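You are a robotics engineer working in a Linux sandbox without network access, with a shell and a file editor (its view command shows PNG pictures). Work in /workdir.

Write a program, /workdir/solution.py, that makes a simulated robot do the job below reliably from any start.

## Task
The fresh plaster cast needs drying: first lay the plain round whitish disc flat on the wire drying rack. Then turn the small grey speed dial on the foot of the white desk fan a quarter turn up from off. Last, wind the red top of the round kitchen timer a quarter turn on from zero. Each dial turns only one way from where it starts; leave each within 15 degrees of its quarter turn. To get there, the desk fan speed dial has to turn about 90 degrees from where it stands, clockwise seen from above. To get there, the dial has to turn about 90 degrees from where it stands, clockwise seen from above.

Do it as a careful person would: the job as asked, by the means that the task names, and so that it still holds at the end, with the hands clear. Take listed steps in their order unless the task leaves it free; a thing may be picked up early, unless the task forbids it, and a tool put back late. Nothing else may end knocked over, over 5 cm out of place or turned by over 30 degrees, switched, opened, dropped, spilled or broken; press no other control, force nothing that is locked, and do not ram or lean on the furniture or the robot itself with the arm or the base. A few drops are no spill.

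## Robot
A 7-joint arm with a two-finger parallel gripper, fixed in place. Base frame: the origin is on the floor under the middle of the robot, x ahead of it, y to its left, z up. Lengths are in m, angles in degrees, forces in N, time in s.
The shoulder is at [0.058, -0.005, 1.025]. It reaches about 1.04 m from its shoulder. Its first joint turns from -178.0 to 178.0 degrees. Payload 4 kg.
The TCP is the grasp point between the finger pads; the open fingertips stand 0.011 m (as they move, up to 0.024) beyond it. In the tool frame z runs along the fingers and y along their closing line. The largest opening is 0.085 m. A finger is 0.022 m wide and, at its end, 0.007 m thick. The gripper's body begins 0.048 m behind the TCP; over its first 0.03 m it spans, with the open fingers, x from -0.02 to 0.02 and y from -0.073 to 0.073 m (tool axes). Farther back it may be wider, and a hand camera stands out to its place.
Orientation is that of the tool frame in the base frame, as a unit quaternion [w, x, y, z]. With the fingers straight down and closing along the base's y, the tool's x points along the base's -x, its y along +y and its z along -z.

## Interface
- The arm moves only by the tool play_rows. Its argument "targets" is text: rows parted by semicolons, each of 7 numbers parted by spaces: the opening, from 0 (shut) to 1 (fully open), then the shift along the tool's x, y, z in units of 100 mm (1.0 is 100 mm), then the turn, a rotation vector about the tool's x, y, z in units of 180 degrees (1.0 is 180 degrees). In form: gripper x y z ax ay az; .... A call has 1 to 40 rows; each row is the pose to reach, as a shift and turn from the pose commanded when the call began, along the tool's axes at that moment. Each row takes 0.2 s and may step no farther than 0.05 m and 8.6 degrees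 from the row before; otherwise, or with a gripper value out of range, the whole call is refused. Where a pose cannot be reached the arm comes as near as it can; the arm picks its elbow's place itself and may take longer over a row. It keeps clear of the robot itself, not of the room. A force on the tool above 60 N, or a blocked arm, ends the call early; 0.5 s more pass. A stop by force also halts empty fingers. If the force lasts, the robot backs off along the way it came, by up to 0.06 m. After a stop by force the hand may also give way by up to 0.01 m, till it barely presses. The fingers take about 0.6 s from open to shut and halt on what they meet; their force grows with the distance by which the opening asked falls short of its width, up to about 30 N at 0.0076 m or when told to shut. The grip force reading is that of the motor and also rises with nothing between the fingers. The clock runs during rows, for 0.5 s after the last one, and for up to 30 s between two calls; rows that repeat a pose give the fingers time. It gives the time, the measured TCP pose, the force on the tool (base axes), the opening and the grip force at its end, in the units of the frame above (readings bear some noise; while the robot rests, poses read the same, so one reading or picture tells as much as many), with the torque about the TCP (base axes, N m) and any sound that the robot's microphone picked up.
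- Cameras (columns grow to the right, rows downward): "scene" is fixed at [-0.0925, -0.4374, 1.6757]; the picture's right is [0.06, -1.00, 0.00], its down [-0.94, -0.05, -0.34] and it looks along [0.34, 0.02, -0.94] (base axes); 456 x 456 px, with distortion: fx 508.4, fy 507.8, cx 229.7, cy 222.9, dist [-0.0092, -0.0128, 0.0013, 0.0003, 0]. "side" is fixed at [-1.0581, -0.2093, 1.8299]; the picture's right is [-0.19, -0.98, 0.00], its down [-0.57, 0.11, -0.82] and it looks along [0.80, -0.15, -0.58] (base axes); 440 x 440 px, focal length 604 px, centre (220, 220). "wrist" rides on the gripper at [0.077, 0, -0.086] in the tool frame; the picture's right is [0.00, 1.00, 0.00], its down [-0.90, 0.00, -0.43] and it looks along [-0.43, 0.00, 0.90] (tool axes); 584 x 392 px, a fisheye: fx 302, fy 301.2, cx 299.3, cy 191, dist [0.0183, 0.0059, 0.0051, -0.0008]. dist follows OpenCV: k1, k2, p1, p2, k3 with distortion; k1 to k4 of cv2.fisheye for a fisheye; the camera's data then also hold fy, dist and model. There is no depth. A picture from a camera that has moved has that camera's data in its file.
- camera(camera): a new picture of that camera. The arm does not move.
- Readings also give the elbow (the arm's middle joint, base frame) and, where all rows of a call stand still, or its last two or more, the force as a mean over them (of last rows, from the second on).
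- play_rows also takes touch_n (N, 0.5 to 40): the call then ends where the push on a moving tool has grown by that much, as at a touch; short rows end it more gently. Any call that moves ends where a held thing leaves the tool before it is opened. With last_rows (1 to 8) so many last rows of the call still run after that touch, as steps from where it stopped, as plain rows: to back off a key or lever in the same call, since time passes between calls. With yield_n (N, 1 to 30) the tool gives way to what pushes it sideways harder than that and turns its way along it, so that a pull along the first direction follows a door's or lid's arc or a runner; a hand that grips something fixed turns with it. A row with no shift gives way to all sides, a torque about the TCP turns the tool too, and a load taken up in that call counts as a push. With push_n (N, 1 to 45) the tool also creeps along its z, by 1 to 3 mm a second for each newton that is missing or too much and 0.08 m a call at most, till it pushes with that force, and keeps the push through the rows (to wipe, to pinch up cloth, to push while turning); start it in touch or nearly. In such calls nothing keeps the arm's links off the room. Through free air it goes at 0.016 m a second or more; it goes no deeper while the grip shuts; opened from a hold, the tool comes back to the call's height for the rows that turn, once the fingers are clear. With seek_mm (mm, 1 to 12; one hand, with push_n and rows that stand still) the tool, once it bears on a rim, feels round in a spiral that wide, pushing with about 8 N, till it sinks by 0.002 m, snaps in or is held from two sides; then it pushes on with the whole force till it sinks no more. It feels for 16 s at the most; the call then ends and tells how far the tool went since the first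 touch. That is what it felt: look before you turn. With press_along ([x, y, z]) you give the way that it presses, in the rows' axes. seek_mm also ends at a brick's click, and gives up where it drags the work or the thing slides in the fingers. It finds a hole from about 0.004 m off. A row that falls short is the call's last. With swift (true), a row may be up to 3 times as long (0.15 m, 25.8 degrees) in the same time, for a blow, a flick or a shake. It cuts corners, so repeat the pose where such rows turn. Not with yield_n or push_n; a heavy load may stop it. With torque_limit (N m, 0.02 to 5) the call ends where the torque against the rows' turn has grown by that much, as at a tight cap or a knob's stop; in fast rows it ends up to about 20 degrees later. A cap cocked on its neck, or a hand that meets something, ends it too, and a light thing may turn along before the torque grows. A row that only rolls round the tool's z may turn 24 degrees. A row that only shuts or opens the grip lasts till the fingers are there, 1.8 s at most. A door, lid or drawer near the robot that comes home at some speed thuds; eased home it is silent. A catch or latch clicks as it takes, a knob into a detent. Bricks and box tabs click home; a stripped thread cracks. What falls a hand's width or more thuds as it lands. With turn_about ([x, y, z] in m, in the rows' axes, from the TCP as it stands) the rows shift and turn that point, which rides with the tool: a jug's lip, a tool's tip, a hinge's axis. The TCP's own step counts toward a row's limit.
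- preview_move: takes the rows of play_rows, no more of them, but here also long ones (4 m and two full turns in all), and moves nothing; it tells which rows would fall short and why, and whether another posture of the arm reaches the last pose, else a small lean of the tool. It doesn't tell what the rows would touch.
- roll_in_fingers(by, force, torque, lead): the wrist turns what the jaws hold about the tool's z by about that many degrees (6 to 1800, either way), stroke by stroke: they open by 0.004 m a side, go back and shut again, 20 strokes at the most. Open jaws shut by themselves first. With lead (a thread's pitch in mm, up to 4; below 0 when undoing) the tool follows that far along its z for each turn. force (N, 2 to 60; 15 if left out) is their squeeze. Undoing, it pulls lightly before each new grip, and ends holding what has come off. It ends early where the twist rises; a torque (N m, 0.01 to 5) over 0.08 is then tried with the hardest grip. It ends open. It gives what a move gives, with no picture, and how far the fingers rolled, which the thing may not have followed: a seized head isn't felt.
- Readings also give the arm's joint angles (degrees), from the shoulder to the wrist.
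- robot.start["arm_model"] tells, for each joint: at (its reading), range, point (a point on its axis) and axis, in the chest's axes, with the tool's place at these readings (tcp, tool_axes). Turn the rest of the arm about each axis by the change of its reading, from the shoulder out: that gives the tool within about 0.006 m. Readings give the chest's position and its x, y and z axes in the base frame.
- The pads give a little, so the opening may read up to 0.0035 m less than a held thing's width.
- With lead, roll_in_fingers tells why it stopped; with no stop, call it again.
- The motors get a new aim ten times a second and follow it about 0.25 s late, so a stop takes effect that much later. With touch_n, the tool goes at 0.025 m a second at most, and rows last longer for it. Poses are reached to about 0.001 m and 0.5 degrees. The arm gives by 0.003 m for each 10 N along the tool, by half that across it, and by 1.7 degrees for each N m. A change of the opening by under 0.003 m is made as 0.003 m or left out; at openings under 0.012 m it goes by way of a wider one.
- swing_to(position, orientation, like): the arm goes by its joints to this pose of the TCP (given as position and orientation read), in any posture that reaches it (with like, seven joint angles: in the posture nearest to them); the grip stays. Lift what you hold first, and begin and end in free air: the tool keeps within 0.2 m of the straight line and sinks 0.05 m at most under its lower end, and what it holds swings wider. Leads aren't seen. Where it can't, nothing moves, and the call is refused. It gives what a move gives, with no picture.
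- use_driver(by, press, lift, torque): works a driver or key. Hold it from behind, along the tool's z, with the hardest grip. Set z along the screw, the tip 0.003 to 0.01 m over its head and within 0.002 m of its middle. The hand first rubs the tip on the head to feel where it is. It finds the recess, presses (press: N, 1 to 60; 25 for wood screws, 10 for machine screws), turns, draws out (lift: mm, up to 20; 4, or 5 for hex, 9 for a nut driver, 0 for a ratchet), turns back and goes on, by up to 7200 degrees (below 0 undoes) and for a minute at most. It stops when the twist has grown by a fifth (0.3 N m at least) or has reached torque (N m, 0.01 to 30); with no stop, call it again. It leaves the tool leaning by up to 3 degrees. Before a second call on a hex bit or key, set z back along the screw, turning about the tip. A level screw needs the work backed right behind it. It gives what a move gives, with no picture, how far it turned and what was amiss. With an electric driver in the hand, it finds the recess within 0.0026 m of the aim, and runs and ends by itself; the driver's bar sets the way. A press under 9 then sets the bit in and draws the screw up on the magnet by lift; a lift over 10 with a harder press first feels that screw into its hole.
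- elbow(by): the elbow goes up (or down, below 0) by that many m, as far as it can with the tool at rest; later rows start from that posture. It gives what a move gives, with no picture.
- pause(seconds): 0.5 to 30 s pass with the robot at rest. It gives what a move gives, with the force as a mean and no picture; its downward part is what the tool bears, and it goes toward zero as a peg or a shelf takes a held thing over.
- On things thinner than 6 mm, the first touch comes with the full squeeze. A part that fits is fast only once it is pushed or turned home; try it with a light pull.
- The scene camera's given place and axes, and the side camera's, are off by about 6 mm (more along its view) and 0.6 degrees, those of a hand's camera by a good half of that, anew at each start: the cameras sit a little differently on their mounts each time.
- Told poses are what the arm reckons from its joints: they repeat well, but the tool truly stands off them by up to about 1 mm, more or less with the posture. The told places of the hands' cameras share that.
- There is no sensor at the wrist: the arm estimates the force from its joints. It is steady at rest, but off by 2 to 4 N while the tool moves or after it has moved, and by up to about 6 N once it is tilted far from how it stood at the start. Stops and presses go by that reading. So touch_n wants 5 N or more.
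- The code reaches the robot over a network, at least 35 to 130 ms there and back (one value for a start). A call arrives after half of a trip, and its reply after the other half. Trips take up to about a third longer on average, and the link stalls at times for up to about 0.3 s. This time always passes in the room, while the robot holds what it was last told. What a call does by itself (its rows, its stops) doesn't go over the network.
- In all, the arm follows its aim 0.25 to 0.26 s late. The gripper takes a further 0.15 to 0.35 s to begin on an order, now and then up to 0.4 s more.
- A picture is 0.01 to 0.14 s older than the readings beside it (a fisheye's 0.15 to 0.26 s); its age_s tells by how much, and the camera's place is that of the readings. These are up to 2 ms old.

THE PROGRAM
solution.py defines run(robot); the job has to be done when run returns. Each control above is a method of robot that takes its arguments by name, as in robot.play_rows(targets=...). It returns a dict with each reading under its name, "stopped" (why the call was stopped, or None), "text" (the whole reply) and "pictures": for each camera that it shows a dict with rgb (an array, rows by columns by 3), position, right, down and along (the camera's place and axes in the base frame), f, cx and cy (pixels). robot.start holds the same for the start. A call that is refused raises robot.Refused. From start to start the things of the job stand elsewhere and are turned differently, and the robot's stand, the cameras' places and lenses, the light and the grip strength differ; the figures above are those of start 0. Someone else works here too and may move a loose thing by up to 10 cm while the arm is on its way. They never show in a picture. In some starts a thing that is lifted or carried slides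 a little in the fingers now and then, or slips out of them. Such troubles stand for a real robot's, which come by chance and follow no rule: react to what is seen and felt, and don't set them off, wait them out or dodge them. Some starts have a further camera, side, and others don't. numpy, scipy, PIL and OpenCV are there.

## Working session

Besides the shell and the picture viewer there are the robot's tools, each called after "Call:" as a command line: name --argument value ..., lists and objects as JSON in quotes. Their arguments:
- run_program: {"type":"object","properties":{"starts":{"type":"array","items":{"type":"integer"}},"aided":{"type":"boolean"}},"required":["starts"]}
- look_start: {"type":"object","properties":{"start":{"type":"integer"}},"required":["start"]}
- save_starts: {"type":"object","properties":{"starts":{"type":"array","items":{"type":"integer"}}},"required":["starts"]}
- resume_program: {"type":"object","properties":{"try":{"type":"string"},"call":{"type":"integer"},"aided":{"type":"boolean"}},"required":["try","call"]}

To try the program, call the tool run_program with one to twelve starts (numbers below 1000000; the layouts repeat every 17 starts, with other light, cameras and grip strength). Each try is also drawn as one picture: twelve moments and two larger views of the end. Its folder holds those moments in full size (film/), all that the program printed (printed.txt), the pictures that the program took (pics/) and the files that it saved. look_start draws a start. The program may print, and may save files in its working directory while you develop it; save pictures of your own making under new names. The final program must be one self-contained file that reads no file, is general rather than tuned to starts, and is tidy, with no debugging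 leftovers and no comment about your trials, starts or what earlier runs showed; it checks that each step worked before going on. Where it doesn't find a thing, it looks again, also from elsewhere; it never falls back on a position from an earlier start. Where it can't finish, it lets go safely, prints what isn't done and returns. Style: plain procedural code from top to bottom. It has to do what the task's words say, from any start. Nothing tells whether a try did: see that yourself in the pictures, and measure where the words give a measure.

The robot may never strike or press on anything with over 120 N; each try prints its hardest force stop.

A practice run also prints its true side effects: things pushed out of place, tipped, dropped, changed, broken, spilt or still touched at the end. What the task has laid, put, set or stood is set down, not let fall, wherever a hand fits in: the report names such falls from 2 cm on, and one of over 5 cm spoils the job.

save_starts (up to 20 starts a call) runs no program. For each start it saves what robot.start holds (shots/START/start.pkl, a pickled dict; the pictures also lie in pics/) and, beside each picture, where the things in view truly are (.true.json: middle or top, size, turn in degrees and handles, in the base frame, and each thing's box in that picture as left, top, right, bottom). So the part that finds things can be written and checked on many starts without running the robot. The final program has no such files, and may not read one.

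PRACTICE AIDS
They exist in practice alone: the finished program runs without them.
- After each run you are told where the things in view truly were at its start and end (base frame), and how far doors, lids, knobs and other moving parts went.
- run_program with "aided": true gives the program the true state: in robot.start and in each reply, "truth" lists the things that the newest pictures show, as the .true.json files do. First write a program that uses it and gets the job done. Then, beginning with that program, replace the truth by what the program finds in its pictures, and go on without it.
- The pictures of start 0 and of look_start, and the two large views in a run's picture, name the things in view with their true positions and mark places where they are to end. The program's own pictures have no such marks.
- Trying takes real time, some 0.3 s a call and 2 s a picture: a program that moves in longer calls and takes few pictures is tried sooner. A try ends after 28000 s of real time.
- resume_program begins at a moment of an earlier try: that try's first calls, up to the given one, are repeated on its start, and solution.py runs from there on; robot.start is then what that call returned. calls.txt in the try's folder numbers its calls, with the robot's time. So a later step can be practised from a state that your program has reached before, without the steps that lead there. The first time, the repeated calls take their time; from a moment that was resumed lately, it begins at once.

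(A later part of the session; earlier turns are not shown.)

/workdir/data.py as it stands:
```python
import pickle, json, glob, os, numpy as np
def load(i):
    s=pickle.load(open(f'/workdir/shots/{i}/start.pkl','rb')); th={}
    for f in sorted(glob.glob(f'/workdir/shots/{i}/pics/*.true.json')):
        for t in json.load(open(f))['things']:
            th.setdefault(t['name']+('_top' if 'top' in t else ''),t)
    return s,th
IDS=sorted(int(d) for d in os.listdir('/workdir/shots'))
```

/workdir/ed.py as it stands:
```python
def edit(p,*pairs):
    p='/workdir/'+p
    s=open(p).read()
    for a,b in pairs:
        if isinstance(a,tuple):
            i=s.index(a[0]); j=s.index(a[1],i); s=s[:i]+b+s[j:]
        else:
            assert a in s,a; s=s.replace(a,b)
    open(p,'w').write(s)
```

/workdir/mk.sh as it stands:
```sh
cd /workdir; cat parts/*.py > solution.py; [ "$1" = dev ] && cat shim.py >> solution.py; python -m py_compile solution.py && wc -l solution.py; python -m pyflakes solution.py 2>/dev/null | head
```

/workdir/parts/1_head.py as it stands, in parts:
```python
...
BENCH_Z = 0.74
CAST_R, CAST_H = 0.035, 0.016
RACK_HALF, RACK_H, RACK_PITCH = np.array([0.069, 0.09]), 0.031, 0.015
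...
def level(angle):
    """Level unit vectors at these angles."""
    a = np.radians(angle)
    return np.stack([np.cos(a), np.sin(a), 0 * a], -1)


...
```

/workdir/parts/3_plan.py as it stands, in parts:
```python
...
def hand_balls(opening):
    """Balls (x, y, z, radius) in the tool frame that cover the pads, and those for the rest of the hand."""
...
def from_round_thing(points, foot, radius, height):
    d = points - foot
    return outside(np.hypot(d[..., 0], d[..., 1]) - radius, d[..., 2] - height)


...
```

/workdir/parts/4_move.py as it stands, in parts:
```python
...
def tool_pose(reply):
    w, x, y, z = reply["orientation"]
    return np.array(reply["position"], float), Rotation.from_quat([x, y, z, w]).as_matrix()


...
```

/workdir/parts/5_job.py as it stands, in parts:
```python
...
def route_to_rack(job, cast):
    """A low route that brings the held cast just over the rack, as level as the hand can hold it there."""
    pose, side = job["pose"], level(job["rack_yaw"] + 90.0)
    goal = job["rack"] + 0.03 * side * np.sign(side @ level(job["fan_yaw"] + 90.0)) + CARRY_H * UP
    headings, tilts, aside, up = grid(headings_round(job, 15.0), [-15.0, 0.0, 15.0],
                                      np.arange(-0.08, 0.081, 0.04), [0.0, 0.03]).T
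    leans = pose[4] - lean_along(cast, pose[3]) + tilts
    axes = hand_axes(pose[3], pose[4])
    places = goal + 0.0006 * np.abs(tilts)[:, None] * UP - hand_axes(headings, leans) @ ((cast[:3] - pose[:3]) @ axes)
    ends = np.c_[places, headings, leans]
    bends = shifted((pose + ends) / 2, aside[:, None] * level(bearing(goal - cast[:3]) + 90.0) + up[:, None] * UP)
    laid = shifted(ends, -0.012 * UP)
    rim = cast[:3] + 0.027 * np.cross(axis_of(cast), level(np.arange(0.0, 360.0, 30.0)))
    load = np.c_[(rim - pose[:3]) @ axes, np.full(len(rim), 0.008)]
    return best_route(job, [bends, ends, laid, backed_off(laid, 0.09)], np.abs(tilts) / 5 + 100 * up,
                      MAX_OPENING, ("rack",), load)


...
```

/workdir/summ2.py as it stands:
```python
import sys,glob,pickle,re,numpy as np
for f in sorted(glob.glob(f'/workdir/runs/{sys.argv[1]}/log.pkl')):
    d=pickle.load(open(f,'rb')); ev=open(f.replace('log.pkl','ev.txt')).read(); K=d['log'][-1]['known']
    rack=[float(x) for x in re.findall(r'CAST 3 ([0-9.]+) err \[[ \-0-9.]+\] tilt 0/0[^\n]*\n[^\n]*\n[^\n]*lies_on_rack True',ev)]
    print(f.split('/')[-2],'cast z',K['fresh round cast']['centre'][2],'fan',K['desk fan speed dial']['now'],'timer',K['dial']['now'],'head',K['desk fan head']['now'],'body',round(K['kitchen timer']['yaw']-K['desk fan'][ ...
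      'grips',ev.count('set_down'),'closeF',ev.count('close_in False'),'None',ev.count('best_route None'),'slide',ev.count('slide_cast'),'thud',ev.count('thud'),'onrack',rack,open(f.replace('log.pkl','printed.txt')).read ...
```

Call:
run_program --starts '[312,1009,329,346,363,380]' --aided true

```text
start 312: the program ran to its end; ended at 215 s after 125 calls; force stops 0; side effects: none; picture: runs/025_start312/film.png
truly, at the start (base frame, m): fresh round cast middle [0.679, -0.374, 0.748], turned -87.0 degrees; drying rack top [0.375, -0.311, 0.771], turned 45.0 degrees; desk fan speed dial middle [0.515, -0.242, 0.781], turned to 0.0 degrees (shut 0.0, open 120.0); dial middle [0.436, -0.526, 0.788], turned to 0.0 degrees (shut 0.0, open 355.0); desk fan vanes middle [0.525, -0.231, 1.006], turned to -0.0 degrees (shut 0.0, open 360.0); desk fan head middle [0.576, -0.181, 1.006], turned to 0.0 degrees (shut 0.0, open 25.0); alginate jar lid middle [0.216, -0.428, 0.842], turned 45.0 degrees; drying rack middle [0.374, -0.311, 0.756], turned 45.0 degrees; alginate jar middle [0.216, -0.428, 0.792], turned 45.0 degrees; powder spoon middle [0.325, -0.488, 0.749], turned 49.0 degrees; desk fan middle [0.559, -0.198, 0.876], turned 45.0 degrees; plaster jar lid middle [0.134, -0.509, 0.842], turned 45.0 degrees; kitchen timer middle [0.436, -0.526, 0.757], turned 45.0 degrees; square mould middle [0.505, -0.499, 0.755], turned 53.0 degrees; mixing stick middle [0.216, -0.579, 0.811], turned 45.0 degrees; mixing stick middle [0.232, -0.595, 0.811], turned 45.0 degrees
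truly, at the end (base frame, m): fresh round cast middle [0.353, -0.289, 0.779], turned -11.0 degrees; drying rack top [0.375, -0.311, 0.771], turned 45.0 degrees; desk fan speed dial middle [0.514, -0.242, 0.781], turned to 89.8 degrees (shut 0.0, open 120.0); dial middle [0.435, -0.526, 0.788], turned to 92.3 degrees (shut 0.0, open 355.0); desk fan vanes middle [0.525, -0.231, 1.006], turned to 22044.8 degrees (shut 0.0, open 360.0); drying rack middle [0.374, -0.311, 0.756], turned 45.0 degrees; alginate jar lid middle [0.216, -0.428, 0.842], turned 45.0 degrees; desk fan head middle [0.576, -0.181, 1.006], turned to 0.2 degrees (shut 0.0, open 25.0); alginate jar middle [0.216, -0.428, 0.792], turned 45.0 degrees; powder spoon middle [0.325, -0.488, 0.749], turned 49.0 degrees; desk fan middle [0.558, -0.198, 0.876], turned 45.0 degrees; kitchen timer middle [0.435, -0.526, 0.757], turned 44.0 degrees; plaster jar lid middle [0.134, -0.509, 0.842], turned 45.0 degrees; square mould middle [0.505, -0.499, 0.755], turned 53.0 degrees; mixing stick middle [0.216, -0.579, 0.811], turned 45.0 degrees; plaster jar middle [0.134, -0.509, 0.792], turned 45.0 degrees
truly, parts that move: desk fan speed dial turns from 0 (shut) to 120 (open) degrees: 0 at the start, 0 to 90.1 on the way, 89.8 at the end; dial turns from 0 (shut) to 355 (open) degrees: 0 at the start, 0 to 94.2 on the way, 92.3 at the end; desk fan vanes turns from 0 (shut) to 360 (open) degrees: -0 at the start, -0 to 22044.8 on the way, 22044.8 at the end; desk fan head turns from 0 (shut) to 25 (open) degrees: 0 at the start, 0 to 0.2 on the way, 0.2 at the end; vibrator plate slides from 0 (shut) to 3 (open) mm: -0 at the start, -0 to -0 on the way, -0 at the end; kitchen scale tare button slides from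 0 (shut) to 2 (open) mm: -0 at the start, -0 to -0 on the way, -0 at the end

start 1009: the program ran to its end; ended at 224 s after 128 calls; force stops 0; side effects: none; picture: runs/025_start1009/film.png
truly, at the start (base frame, m): fresh round cast middle [0.679, -0.374, 0.748], turned -87.0 degrees; drying rack top [0.375, -0.311, 0.771], turned 45.0 degrees; desk fan speed dial middle [0.515, -0.242, 0.781], turned to 0.0 degrees (shut 0.0, open 120.0); dial middle [0.436, -0.526, 0.788], turned to 0.0 degrees (shut 0.0, open 355.0); alginate jar lid middle [0.216, -0.428, 0.842], turned 45.0 degrees; desk fan vanes middle [0.525, -0.231, 1.006], turned to -0.0 degrees (shut 0.0, open 360.0); plaster jar lid middle [0.134, -0.509, 0.842], turned 45.0 degrees; alginate jar middle [0.216, -0.428, 0.792], turned 45.0 degrees; desk fan head middle [0.576, -0.181, 1.006], turned to 0.0 degrees (shut 0.0, open 25.0); drying rack middle [0.374, -0.311, 0.756], turned 45.0 degrees; plaster jar middle [0.134, -0.509, 0.792], turned 45.0 degrees; mixing stick middle [0.216, -0.579, 0.811], turned 45.0 degrees; mixing stick middle [0.232, -0.595, 0.811], turned 45.0 degrees; powder spoon middle [0.325, -0.488, 0.749], turned 49.0 degrees
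truly, at the end (base frame, m): fresh round cast middle [0.351, -0.291, 0.779], turned 2.0 degrees; drying rack top [0.375, -0.311, 0.771], turned 45.0 degrees; desk fan speed dial middle [0.515, -0.242, 0.781], turned to 89.7 degrees (shut 0.0, open 120.0); dial middle [0.439, -0.528, 0.788], turned to 88.8 degrees (shut 0.0, open 355.0); desk fan vanes middle [0.525, -0.231, 1.006], turned to 23361.2 degrees (shut 0.0, open 360.0); drying rack middle [0.374, -0.311, 0.756], turned 45.0 degrees; alginate jar lid middle [0.216, -0.428, 0.842], turned 45.0 degrees; desk fan head middle [0.576, -0.181, 1.006], turned to 0.2 degrees (shut 0.0, open 25.0); alginate jar middle [0.216, -0.428, 0.792], turned 45.0 degrees; powder spoon middle [0.325, -0.488, 0.749], turned 49.0 degrees; desk fan middle [0.558, -0.198, 0.876], turned 45.0 degrees; plaster jar lid middle [0.134, -0.509, 0.842], turned 45.0 degrees; kitchen timer middle [0.439, -0.528, 0.757], turned 41.0 degrees; square mould middle [0.505, -0.499, 0.755], turned 53.0 degrees; mixing stick middle [0.216, -0.579, 0.811], turned 45.0 degrees; plaster jar middle [0.134, -0.509, 0.792], turned 45.0 degrees
truly, parts that move: desk fan speed dial turns from 0 (shut) to 120 (open) degrees: 0 at the start, 0 to 89.7 on the way, 89.7 at the end; dial turns from 0 (shut) to 355 (open) degrees: 0 at the start, 0 to 90.3 on the way, 88.8 at the end; desk fan vanes turns from 0 (shut) to 360 (open) degrees: -0 at the start, -0 to 23361.2 on the way, 23361.2 at the end; desk fan head turns from 0 (shut) to 25 (open) degrees: 0 at the start, 0 to 0.2 on the way, 0.2 at the end; vibrator plate slides from 0 (shut) to 3 (open) mm: -0 at the start, -0 to -0 on the way, -0 at the end; vibrator speed dial turns from -80 (shut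) to 80 (open) degrees: -80 at the start, -80 to -80 on the way, -80 at the end; kitchen scale tare button slides from 0 (shut) to 2 (open) mm: -0 at the start, -0 to -0 on the way, -0 at the end

start 329: the program ran to its end; ended at 216 s after 127 calls; force stops 0; side effects: none; picture: runs/025_start329/film.png
truly, at the start (base frame, m): fresh round cast middle [0.679, -0.374, 0.748], turned -87.0 degrees; drying rack top [0.375, -0.311, 0.771], turned 45.0 degrees; desk fan speed dial middle [0.515, -0.242, 0.781], turned to 0.0 degrees (shut 0.0, open 120.0); dial middle [0.436, -0.526, 0.788], turned to 0.0 degrees (shut 0.0, open 355.0); desk fan vanes middle [0.525, -0.231, 1.006], turned to -0.0 degrees (shut 0.0, open 360.0); desk fan head middle [0.576, -0.181, 1.006], turned to 0.0 degrees (shut 0.0, open 25.0); alginate jar lid middle [0.216, -0.428, 0.842], turned 45.0 degrees; drying rack middle [0.374, -0.311, 0.756], turned 45.0 degrees; alginate jar middle [0.216, -0.428, 0.792], turned 45.0 degrees; powder spoon middle [0.325, -0.488, 0.749], turned 49.0 degrees; plaster jar lid middle [0.134, -0.509, 0.842], turned 45.0 degrees; desk fan middle [0.559, -0.198, 0.876], turned 45.0 degrees; kitchen timer middle [0.436, -0.526, 0.757], turned 45.0 degrees; mixing stick middle [0.216, -0.579, 0.811], turned 45.0 degrees; mixing stick middle [0.232, -0.595, 0.811], turned 45.0 degrees; plaster jar middle [0.134, -0.509, 0.792], turned 45.0 degrees
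truly, at the end (base frame, m): fresh round cast middle [0.353, -0.29, 0.779], turned -9.0 degrees; drying rack top [0.375, -0.311, 0.771], turned 45.0 degrees; desk fan speed dial middle [0.514, -0.242, 0.781], turned to 90.0 degrees (shut 0.0, open 120.0); dial middle [0.437, -0.527, 0.788], turned to 91.0 degrees (shut 0.0, open 355.0); desk fan vanes middle [0.525, -0.231, 1.006], turned to 23461.2 degrees (shut 0.0, open 360.0); drying rack middle [0.374, -0.311, 0.756], turned 45.0 degrees; alginate jar lid middle [0.216, -0.428, 0.842], turned 45.0 degrees; desk fan head middle [0.576, -0.181, 1.006], turned to 0.2 degrees (shut 0.0, open 25.0); alginate jar middle [0.216, -0.428, 0.792], turned 45.0 degrees; powder spoon middle [0.325, -0.488, 0.749], turned 49.0 degrees; desk fan middle [0.558, -0.198, 0.876], turned 45.0 degrees; kitchen timer middle [0.437, -0.527, 0.757], turned 44.0 degrees; plaster jar lid middle [0.134, -0.509, 0.842], turned 45.0 degrees; square mould middle [0.505, -0.499, 0.755], turned 53.0 degrees; mixing stick middle [0.216, -0.579, 0.811], turned 45.0 degrees; plaster jar middle [0.134, -0.509, 0.792], turned 45.0 degrees
truly, parts that move: desk fan speed dial turns from 0 (shut) to 120 (open) degrees: 0 at the start, 0 to 90 on the way, 90 at the end; dial turns from 0 (shut) to 355 (open) degrees: 0 at the start, 0 to 92.5 on the way, 91 at the end; desk fan vanes turns from 0 (shut) to 360 (open) degrees: -0 at the start, -0 to 23461.2 on the way, 23461.2 at the end; desk fan head turns from 0 (shut) to 25 (open) degrees: 0 at the start, 0 to 0.2 on the way, 0.2 at the end; vibrator plate slides from 0 (shut) to 3 (open) mm: -0 at the start, -0 to -0 on the way, -0 at the end; kitchen scale tare button slides from 0 (shut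) to 2 (open) mm: -0 at the start, -0 to -0 on the way, -0 at the end

start 346: the program ran to its end; ended at 225 s after 125 calls; force stops 0; side effects: none; picture: runs/025_start346/film.png
truly, at the start (base frame, m): fresh round cast middle [0.679, -0.374, 0.748], turned -87.0 degrees; drying rack top [0.375, -0.311, 0.771], turned 45.0 degrees; desk fan speed dial middle [0.515, -0.242, 0.781], turned to 0.0 degrees (shut 0.0, open 120.0); dial middle [0.436, -0.526, 0.788], turned to 0.0 degrees (shut 0.0, open 355.0); desk fan vanes middle [0.525, -0.231, 1.006], turned to -0.0 degrees (shut 0.0, open 360.0); desk fan head middle [0.576, -0.181, 1.006], turned to 0.0 degrees (shut 0.0, open 25.0); alginate jar lid middle [0.216, -0.428, 0.842], turned 45.0 degrees; drying rack middle [0.374, -0.311, 0.756], turned 45.0 degrees; alginate jar middle [0.216, -0.428, 0.792], turned 45.0 degrees; powder spoon middle [0.325, -0.488, 0.749], turned 49.0 degrees; plaster jar lid middle [0.134, -0.509, 0.842], turned 45.0 degrees; mixing stick middle [0.216, -0.579, 0.811], turned 45.0 degrees; kitchen timer middle [0.436, -0.526, 0.757], turned 45.0 degrees; desk fan middle [0.559, -0.198, 0.876], turned 45.0 degrees; mixing stick middle [0.232, -0.595, 0.811], turned 45.0 degrees; plaster jar middle [0.134, -0.509, 0.792], turned 45.0 degrees
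truly, at the end (base frame, m): fresh round cast middle [0.352, -0.29, 0.779], turned -13.0 degrees; drying rack top [0.375, -0.311, 0.771], turned 45.0 degrees; desk fan speed dial middle [0.514, -0.242, 0.781], turned to 90.0 degrees (shut 0.0, open 120.0); dial middle [0.437, -0.526, 0.788], turned to 92.4 degrees (shut 0.0, open 355.0); desk fan vanes middle [0.525, -0.231, 1.006], turned to 23107.1 degrees (shut 0.0, open 360.0); drying rack middle [0.374, -0.311, 0.756], turned 45.0 degrees; alginate jar lid middle [0.216, -0.428, 0.842], turned 45.0 degrees; desk fan head middle [0.576, -0.181, 1.006], turned to 0.2 degrees (shut 0.0, open 25.0); alginate jar middle [0.216, -0.428, 0.792], turned 45.0 degrees; powder spoon middle [0.325, -0.488, 0.749], turned 49.0 degrees; desk fan middle [0.558, -0.198, 0.876], turned 45.0 degrees; kitchen timer middle [0.437, -0.526, 0.757], turned 44.0 degrees; plaster jar lid middle [0.134, -0.509, 0.842], turned 45.0 degrees; square mould middle [0.505, -0.499, 0.755], turned 53.0 degrees; mixing stick middle [0.216, -0.579, 0.811], turned 45.0 degrees; plaster jar middle [0.134, -0.509, 0.792], turned 45.0 degrees
truly, parts that move: desk fan speed dial turns from 0 (shut) to 120 (open) degrees: 0 at the start, 0 to 90 on the way, 90 at the end; dial turns from 0 (shut) to 355 (open) degrees: 0 at the start, 0 to 94.3 on the way, 92.4 at the end; desk fan vanes turns from 0 (shut) to 360 (open) degrees: -0 at the start, -0 to 23107.1 on the way, 23107.1 at the end; desk fan head turns from 0 (shut) to 25 (open) degrees: 0 at the start, 0 to 0.2 on the way, 0.2 at the end; vibrator plate slides from 0 (shut) to 3 (open) mm: -0 at the start, -0 to -0 on the way, -0 at the end; kitchen scale tare button slides from 0 (shut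) to 2 (open) mm: -0 at the start, -0 to -0 on the way, -0 at the end

start 363: the simulator could not run this start; take another

start 380: the program ran to its end; ended at 227 s after 128 calls; force stops 0; side effects: none; picture: runs/025_start380/film.png
truly, at the start (base frame, m): fresh round cast middle [0.68, -0.374, 0.748], turned -87.0 degrees; drying rack top [0.375, -0.311, 0.771], turned 45.0 degrees; desk fan speed dial middle [0.515, -0.242, 0.781], turned to 0.0 degrees (shut 0.0, open 120.0); dial middle [0.436, -0.526, 0.788], turned to 0.0 degrees (shut 0.0, open 355.0); alginate jar lid middle [0.216, -0.428, 0.842], turned 45.0 degrees; plaster jar lid middle [0.134, -0.509, 0.842], turned 45.0 degrees; alginate jar middle [0.216, -0.428, 0.792], turned 45.0 degrees; mixing stick middle [0.216, -0.579, 0.811], turned 45.0 degrees; mixing stick middle [0.232, -0.595, 0.811], turned 45.0 degrees; plaster jar middle [0.134, -0.509, 0.792], turned 45.0 degrees; mixing stick middle [0.249, -0.611, 0.811], turned 45.0 degrees; powder spoon middle [0.325, -0.488, 0.749], turned 49.0 degrees; desk fan vanes middle [0.526, -0.231, 1.006], turned to -0.0 degrees (shut 0.0, open 360.0); drying rack middle [0.374, -0.311, 0.756], turned 45.0 degrees; stick pot middle [0.223, -0.605, 0.782], turned 45.0 degrees; kitchen timer middle [0.436, -0.526, 0.757], turned 45.0 degrees
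truly, at the end (base frame, m): fresh round cast middle [0.352, -0.29, 0.779], turned -12.0 degrees; drying rack top [0.375, -0.311, 0.771], turned 45.0 degrees; desk fan speed dial middle [0.514, -0.242, 0.781], turned to 89.8 degrees (shut 0.0, open 120.0); dial middle [0.438, -0.527, 0.788], turned to 94.1 degrees (shut 0.0, open 355.0); desk fan vanes middle [0.525, -0.231, 1.006], turned to 21640.9 degrees (shut 0.0, open 360.0); drying rack middle [0.374, -0.311, 0.756], turned 45.0 degrees; alginate jar lid middle [0.216, -0.428, 0.842], turned 45.0 degrees; desk fan head middle [0.576, -0.181, 1.006], turned to 0.2 degrees (shut 0.0, open 25.0); alginate jar middle [0.216, -0.428, 0.792], turned 45.0 degrees; powder spoon middle [0.325, -0.488, 0.749], turned 49.0 degrees; desk fan middle [0.558, -0.198, 0.876], turned 45.0 degrees; kitchen timer middle [0.438, -0.527, 0.757], turned 47.0 degrees; plaster jar lid middle [0.134, -0.509, 0.842], turned 45.0 degrees; square mould middle [0.506, -0.499, 0.755], turned 53.0 degrees; mixing stick middle [0.216, -0.579, 0.811], turned 45.0 degrees; plaster jar middle [0.134, -0.509, 0.792], turned 45.0 degrees
truly, parts that move: desk fan speed dial turns from 0 (shut) to 120 (open) degrees: 0 at the start, 0 to 89.9 on the way, 89.8 at the end; dial turns from 0 (shut) to 355 (open) degrees: 0 at the start, 0 to 95.8 on the way, 94.1 at the end; desk fan vanes turns from 0 (shut) to 360 (open) degrees: -0 at the start, -0 to 21640.9 on the way, 21640.9 at the end; desk fan head turns from 0 (shut) to 25 (open) degrees: 0 at the start, 0 to 0.2 on the way, 0.2 at the end; vibrator plate slides from 0 (shut) to 3 (open) mm: -0 at the start, -0 to -0 on the way, -0 at the end; kitchen scale tare button slides from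 0 (shut) to 2 (open) mm: -0 at the start, -0 to -0 on the way, -0 at the end
```

```bash
cd /workdir && python gaps.py '025*'; python summ2.py '025*'; grep MOVED runs/025*/ev.txt; ls runs/025_start363 2>&1
```

```text
025_start1009 square mould 12@200s; vibrating table 21@64s; kitchen scale 22@199s
025_start312 square mould 12@194s; vibrating table 15@62s; kitchen scale 22@191s; alginate jar lid 31@73s
025_start329 vibrating table 12@65s; square mould 13@193s; kitchen scale 21@200s
025_start346 square mould 12@203s; vibrating table 14@63s; kitchen scale 22@203s; alginate jar lid 28@73s
025_start380 square mould 12@206s; vibrating table 14@67s; kitchen scale 22@203s; alginate jar lid 29@75s
025_start1009 cast z 0.779 fan 89.7 timer 88.8 head 0.2 body -4 grips 1 closeF 0 None 0 slide 0 thud 0 onrack [0.449] 
025_start312 cast z 0.779 fan 89.8 timer 92.3 head 0.2 body -1 grips 1 closeF 0 None 0 slide 0 thud 0 onrack [0.451] 
025_start329 cast z 0.779 fan 90.0 timer 91.0 head 0.2 body -1 grips 1 closeF 0 None 0 slide 0 thud 0 onrack [0.442] 
025_start346 cast z 0.779 fan 90.0 timer 92.4 head 0.2 body -1 grips 1 closeF 0 None 0 slide 0 thud 0 onrack [0.431] 
025_start380 cast z 0.779 fan 89.8 timer 94.1 head 0.2 body 2 grips 1 closeF 0 None 0 slide 0 thud 0 onrack [0.454] 
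runs/025_start1009/ev.txt: 21 203.3 MOVED dial [0.437, -0.526, 0.788] [0.44, -0.528, 0.788]
ls: cannot access 'runs/025_start363': No such file or directory
```

View /workdir/runs/025_start312/film.png

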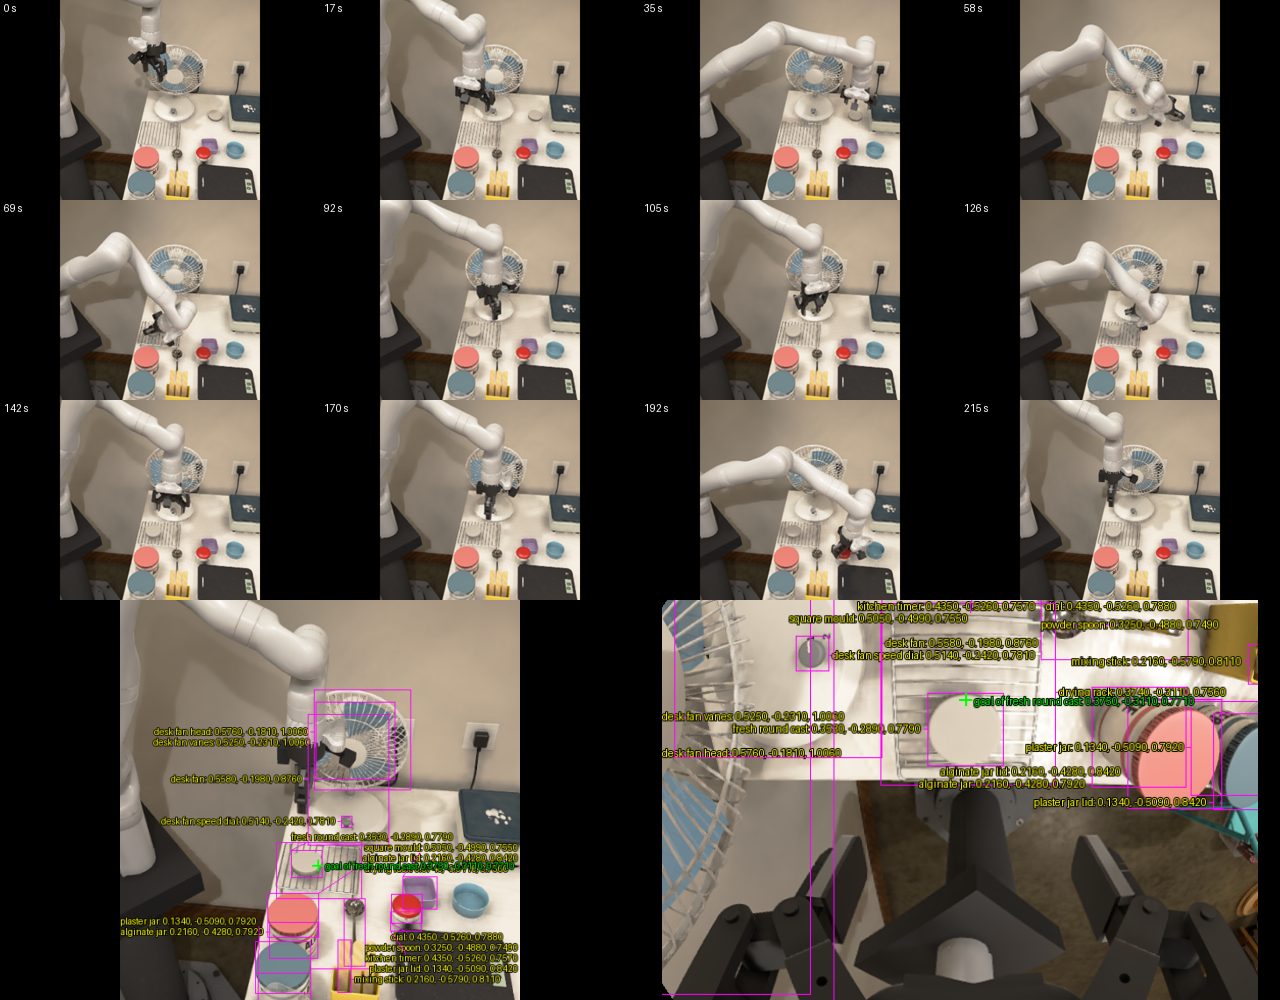

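```bash
cd /workdir && ls old; grep -n -i "0.03 \* side\|off-centre\|off centre\|side of the rack" -r old *.py | head; cat sim.py; sed -n 1,60p plan_t.py
```

```text
5_aided.py
solution.py:972:    goal = job["rack"] + 0.03 * side * np.sign(side @ level(job["fan_yaw"] + 90.0)) + CARRY_H * UP
solution_clean_v1.py:964:    goal = job["rack"] + 0.03 * side * np.sign(side @ level(job["fan_yaw"] + 90.0)) + CARRY_H * UP
import glob,pickle,numpy as np,cv2,time
np.set_printoptions(precision=3,suppress=True,linewidth=220)
for f in sorted(glob.glob('/workdir/parts/[1-5]*.py')): exec(compile(open(f).read(),f,'exec'),globals())
from data import load
BOXES=[(0.007,-0.35,.085,.075,.098),(-.188,-.175,.04,.04,.04),(-.198,-.285,.04,.04,.04),(-.373,-.235,.085,.11,.03),(-.343,.08,.048,.048,.112),(-.458,.08,.048,.048,.112)]
def true_job(i):
    while 'desk fan' not in load(i)[1]: i+=17
    s,th=load(i)
    k=np.array(th['desk fan speed dial']['centre']) if 'desk fan speed dial' in th else None
    f=th['desk fan']; yaw=f['yaw']; 
    if k is None: k=np.array(f['centre'])-0.062*level(yaw)
    k[2]=BENCH_Z
    job=dict(arm=arm_model(s),fan=k,fan_yaw=bearing(np.array(f['centre'])-k),blocked=[],opening=MAX_OPENING)
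    job['rack']=fan_point(job,-.148,.05,0); job['rack_yaw']=job['fan_yaw']
    job['map_middle']=fan_point(job,-.15,-.1,0)
    P=(np.dstack(np.meshgrid(MAP_OFFSETS,MAP_OFFSETS,[0],indexing='ij'))+job['map_middle']-k)@turned(job['fan_yaw'])
    tops=np.zeros(P.shape[:2])
    for u,v,a,b,h in BOXES:
        r=0.012
        tops=np.maximum(tops,h*(np.hypot(np.maximum(np.abs(P[...,0]-u)-a+r,0),np.maximum(np.abs(P[...,1]-v)-b+r,0))<r))
    job['tops']=tops; job['clutter']=ndimage.distance_transform_edt(np.arange(0.0,0.2,MAP_STEP)>=tops[...,None],MAP_STEP)
    L=i%17
    T={7:(-.08,-.173),12:(-.052,-.206),14:(-.23,-.387),16:(-.093,-.179),13:(-.069,-.22)}.get(L,(-.257,-.145))
    C={0:(-.058,-.178),1:(-.028,-.192),2:(-.068,-.162),3:(-.025,-.166),4:(-.053,-.198),5:(-.053,-.209),6:(.023,-.209),8:(-.057,-.192),9:(-.038,-.22),10:(-.03,-.165),11:(-.048,-.213),15:(-.092,-.178),13:(.044,-.185)}.get(L,(-.158,-.09))
    job['timer']=upright(fan_point(job,*T,0),BENCH_Z); job['T']=T; job['C']=C
    put_cast(job,*C); put_hand(job,np.r_[fan_point(job,-.16,-.1,.24),job['fan_yaw']-20,20])
    return job
def put_cast(job,u,v): job['cast']=upright(fan_point(job,u,v,0),BENCH_Z+CAST_H/2)
def put_hand(job,pose):
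    d=bearing(pose[:3]-job['arm']['points'][0])
    seed=np.radians([[wrap(d),20,0,80,0,80,wrap(pose[3]-d-180)]])
    j=reach_for(job['arm'],seed,pose[None],20)[0]
    job['pose']=pose; job['reply']={'joint angles':np.degrees(j),'gripper_width':MAX_OPENING}
def free_spot(job,u,v):
    if np.hypot(u-.062,v)<.105+.037: return False
    if np.hypot(u-job['T'][0],v-job['T'][1])<.068: return False
    for a,b,c,d,h in BOXES+[(-.148,.05,.073,.092,0)]:
        if np.hypot(max(abs(u-a)-c,0),max(abs(v-b)-d,0))<.039: return False
    return u<.2
"""Lay the plaster cast on the drying rack, turn the fan's dial, wind the timer.

Lengths are in m and angles in degrees. A pose is [x, y, z, heading, lean]:
heading is the way the hand camera faces, lean tips the fingers toward it, and
the fingers always close along a level line.
"""
import cv2
import numpy as np
from scipy import ndimage
from scipy.optimize import least_squares
from scipy.spatial.transform import Rotation

# Sizes of the things. Outlines are (radius, height over the foot) pairs.
BENCH_Z = 0.74
CAST_R, CAST_H = 0.035, 0.016
CAST_OUTLINE = [(0.034, 0.0), (0.035, 0.001), (0.035, 0.014), (0.0335, 0.016)]
RACK_HALF, RACK_H = np.array([0.07, 0.088]), 0.031
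KNOB_R, KNOB_H, KNOB_TOP = 0.014, 0.044, 0.05
KNOB_OUTLINE = [(0.011, 0.038), (0.0135, 0.04), (0.014, 0.044), (0.0135, 0.048), (0.011, 0.05)]
FOOT_R, FOOT_H, FOOT_BEHIND = 0.105, 0.027, 0.062
HUB_H, CAGE_R = 0.266, 0.131
TIMER_R, TIMER_H, TIMER_SEAM = 0.031, 0.062, 0.036
TIMER_OUTLINE = [(0.0305, 0.048), (0.0305, 0.055), (0.02, 0.062)]

MAX_OPENING = 0.085
UP = np.array([0.0, 0.0, 1.0])


class GiveUp(Exception):
    """A step can't be finished."""


# ---------------------------------------------------------------- geometry

def wrap(angle):
    return (angle + 180.0) % 360.0 - 180.0


def level(angle):
    """Level unit vectors at these angles."""
    a = np.radians(angle)
    return np.stack([np.cos(a), np.sin(a), 0 * a], -1)


def bearing(vector):
    return np.degrees(np.arctan2(vector[..., 1], vector[..., 0]))


def turned(angle):
    """The frame that is turned about the vertical by this angle."""
    return np.stack([level(angle), level(angle + 90.0), UP], -1)


def hand_axes(heading, lean):
    ahead, a = level(heading), np.radians(lean)[..., None]
    return np.stack([-np.cos(a) * ahead - np.sin(a) * UP, level(heading + 90.0),
                     np.sin(a) * ahead - np.cos(a) * UP], -1)


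def tip_reach(opening):
```

```bash
cd /workdir && cat > t_off.py <<'EOF'
import sys,glob,pickle
from sim import *
for f in sorted(glob.glob('/workdir/runs/024*/log.pkl')):
    d=pickle.load(open(f,'rb')); K=d['log'][-1]['known']
    rack=np.r_[K['drying rack']['centre'][:2],BENCH_Z]; yaw=K['desk fan']['yaw']; prev=d['start']
    t0=[e['reply']['time_s'] for e in d['log'] if e['name']=='read_fan_dial'][0]
    best=np.full(3,9.)
    for n,k,r in d['calls']:
        p0,R0=tool_pose(prev)
        if n=='play_rows' and not r['stopped'] and r['time_s']>t0:
            rows=np.array([list(map(float,x.split())) for x in k['targets'].split(';')])
            ps=[p0+R0@x[1:4]/10 for x in rows]; Rs=[R0@Rotation.from_rotvec(x[4:]*np.pi).as_matrix() for x in rows]
            balls=np.vstack(hand_balls(max(r['gripper_width'],prev['gripper_width'])))
            P=np.array(ps)[:,None]+balls[:,:3]@np.array(Rs).transpose(0,2,1)
            for i,o in enumerate((0,.015,.03)):
                best[i]=min(best[i],(from_round_thing(P,rack+o*level(yaw+90),CAST_R,RACK_H+CAST_H)-balls[:,3]).min())
        prev=r
    print(f.split('/')[-2],(best*1000).round())
EOF
python t_off.py
```

```text
024_start306 [-5.  4. 17.]
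024_start307 [-5.  5. 19.]
024_start308 [-5.  4. 18.]
024_start309 [-5.  4. 17.]
024_start310 [-5.  2. 11.]
024_start311 [-5.  4. 17.]
024_start312 [-5.  4. 17.]
024_start313 [-6.  4. 17.]
024_start314 [-6. -0.  9.]
024_start315 [-5.  3. 15.]
024_start316 [-5.  4. 17.]
024_start317 [-5.  4. 17.]
```

```bash
cd /workdir && python - <<'EOF'
from ed import edit
edit('parts/5_job.py',
('''    """A low route that brings the held cast just over the rack, as level as the hand can hold it there."""
''','''    """A low route that brings the held cast just over the rack, as level as the hand can hold it there.

    The cast goes a little beside the rack's middle, which leaves the hand room in front of the fan's dial.
    """
'''))
EOF
awk 'length>120' parts/*.py; sh mk.sh; grep -n -i -E "truth|shim|pickle|open\(|_D\b|import " solution.py; grep -n "print(" solution.py; cp solution.py solution_clean_v2.py; md5sum solution.py
```

```text
1188 solution.py
7:import cv2
8:import numpy as np
9:from scipy import ndimage
10:from scipy.optimize import least_squares
11:from scipy.spatial.transform import Rotation
927:def slides_into_open(job):
952:    for slide in slides_into_open(job)[:6]:
1185:        print(f"Stopped: {reason}. Not done: {', '.join(to_do)}.")
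99e6863cf089a4407712b585667ca717  solution.py
```

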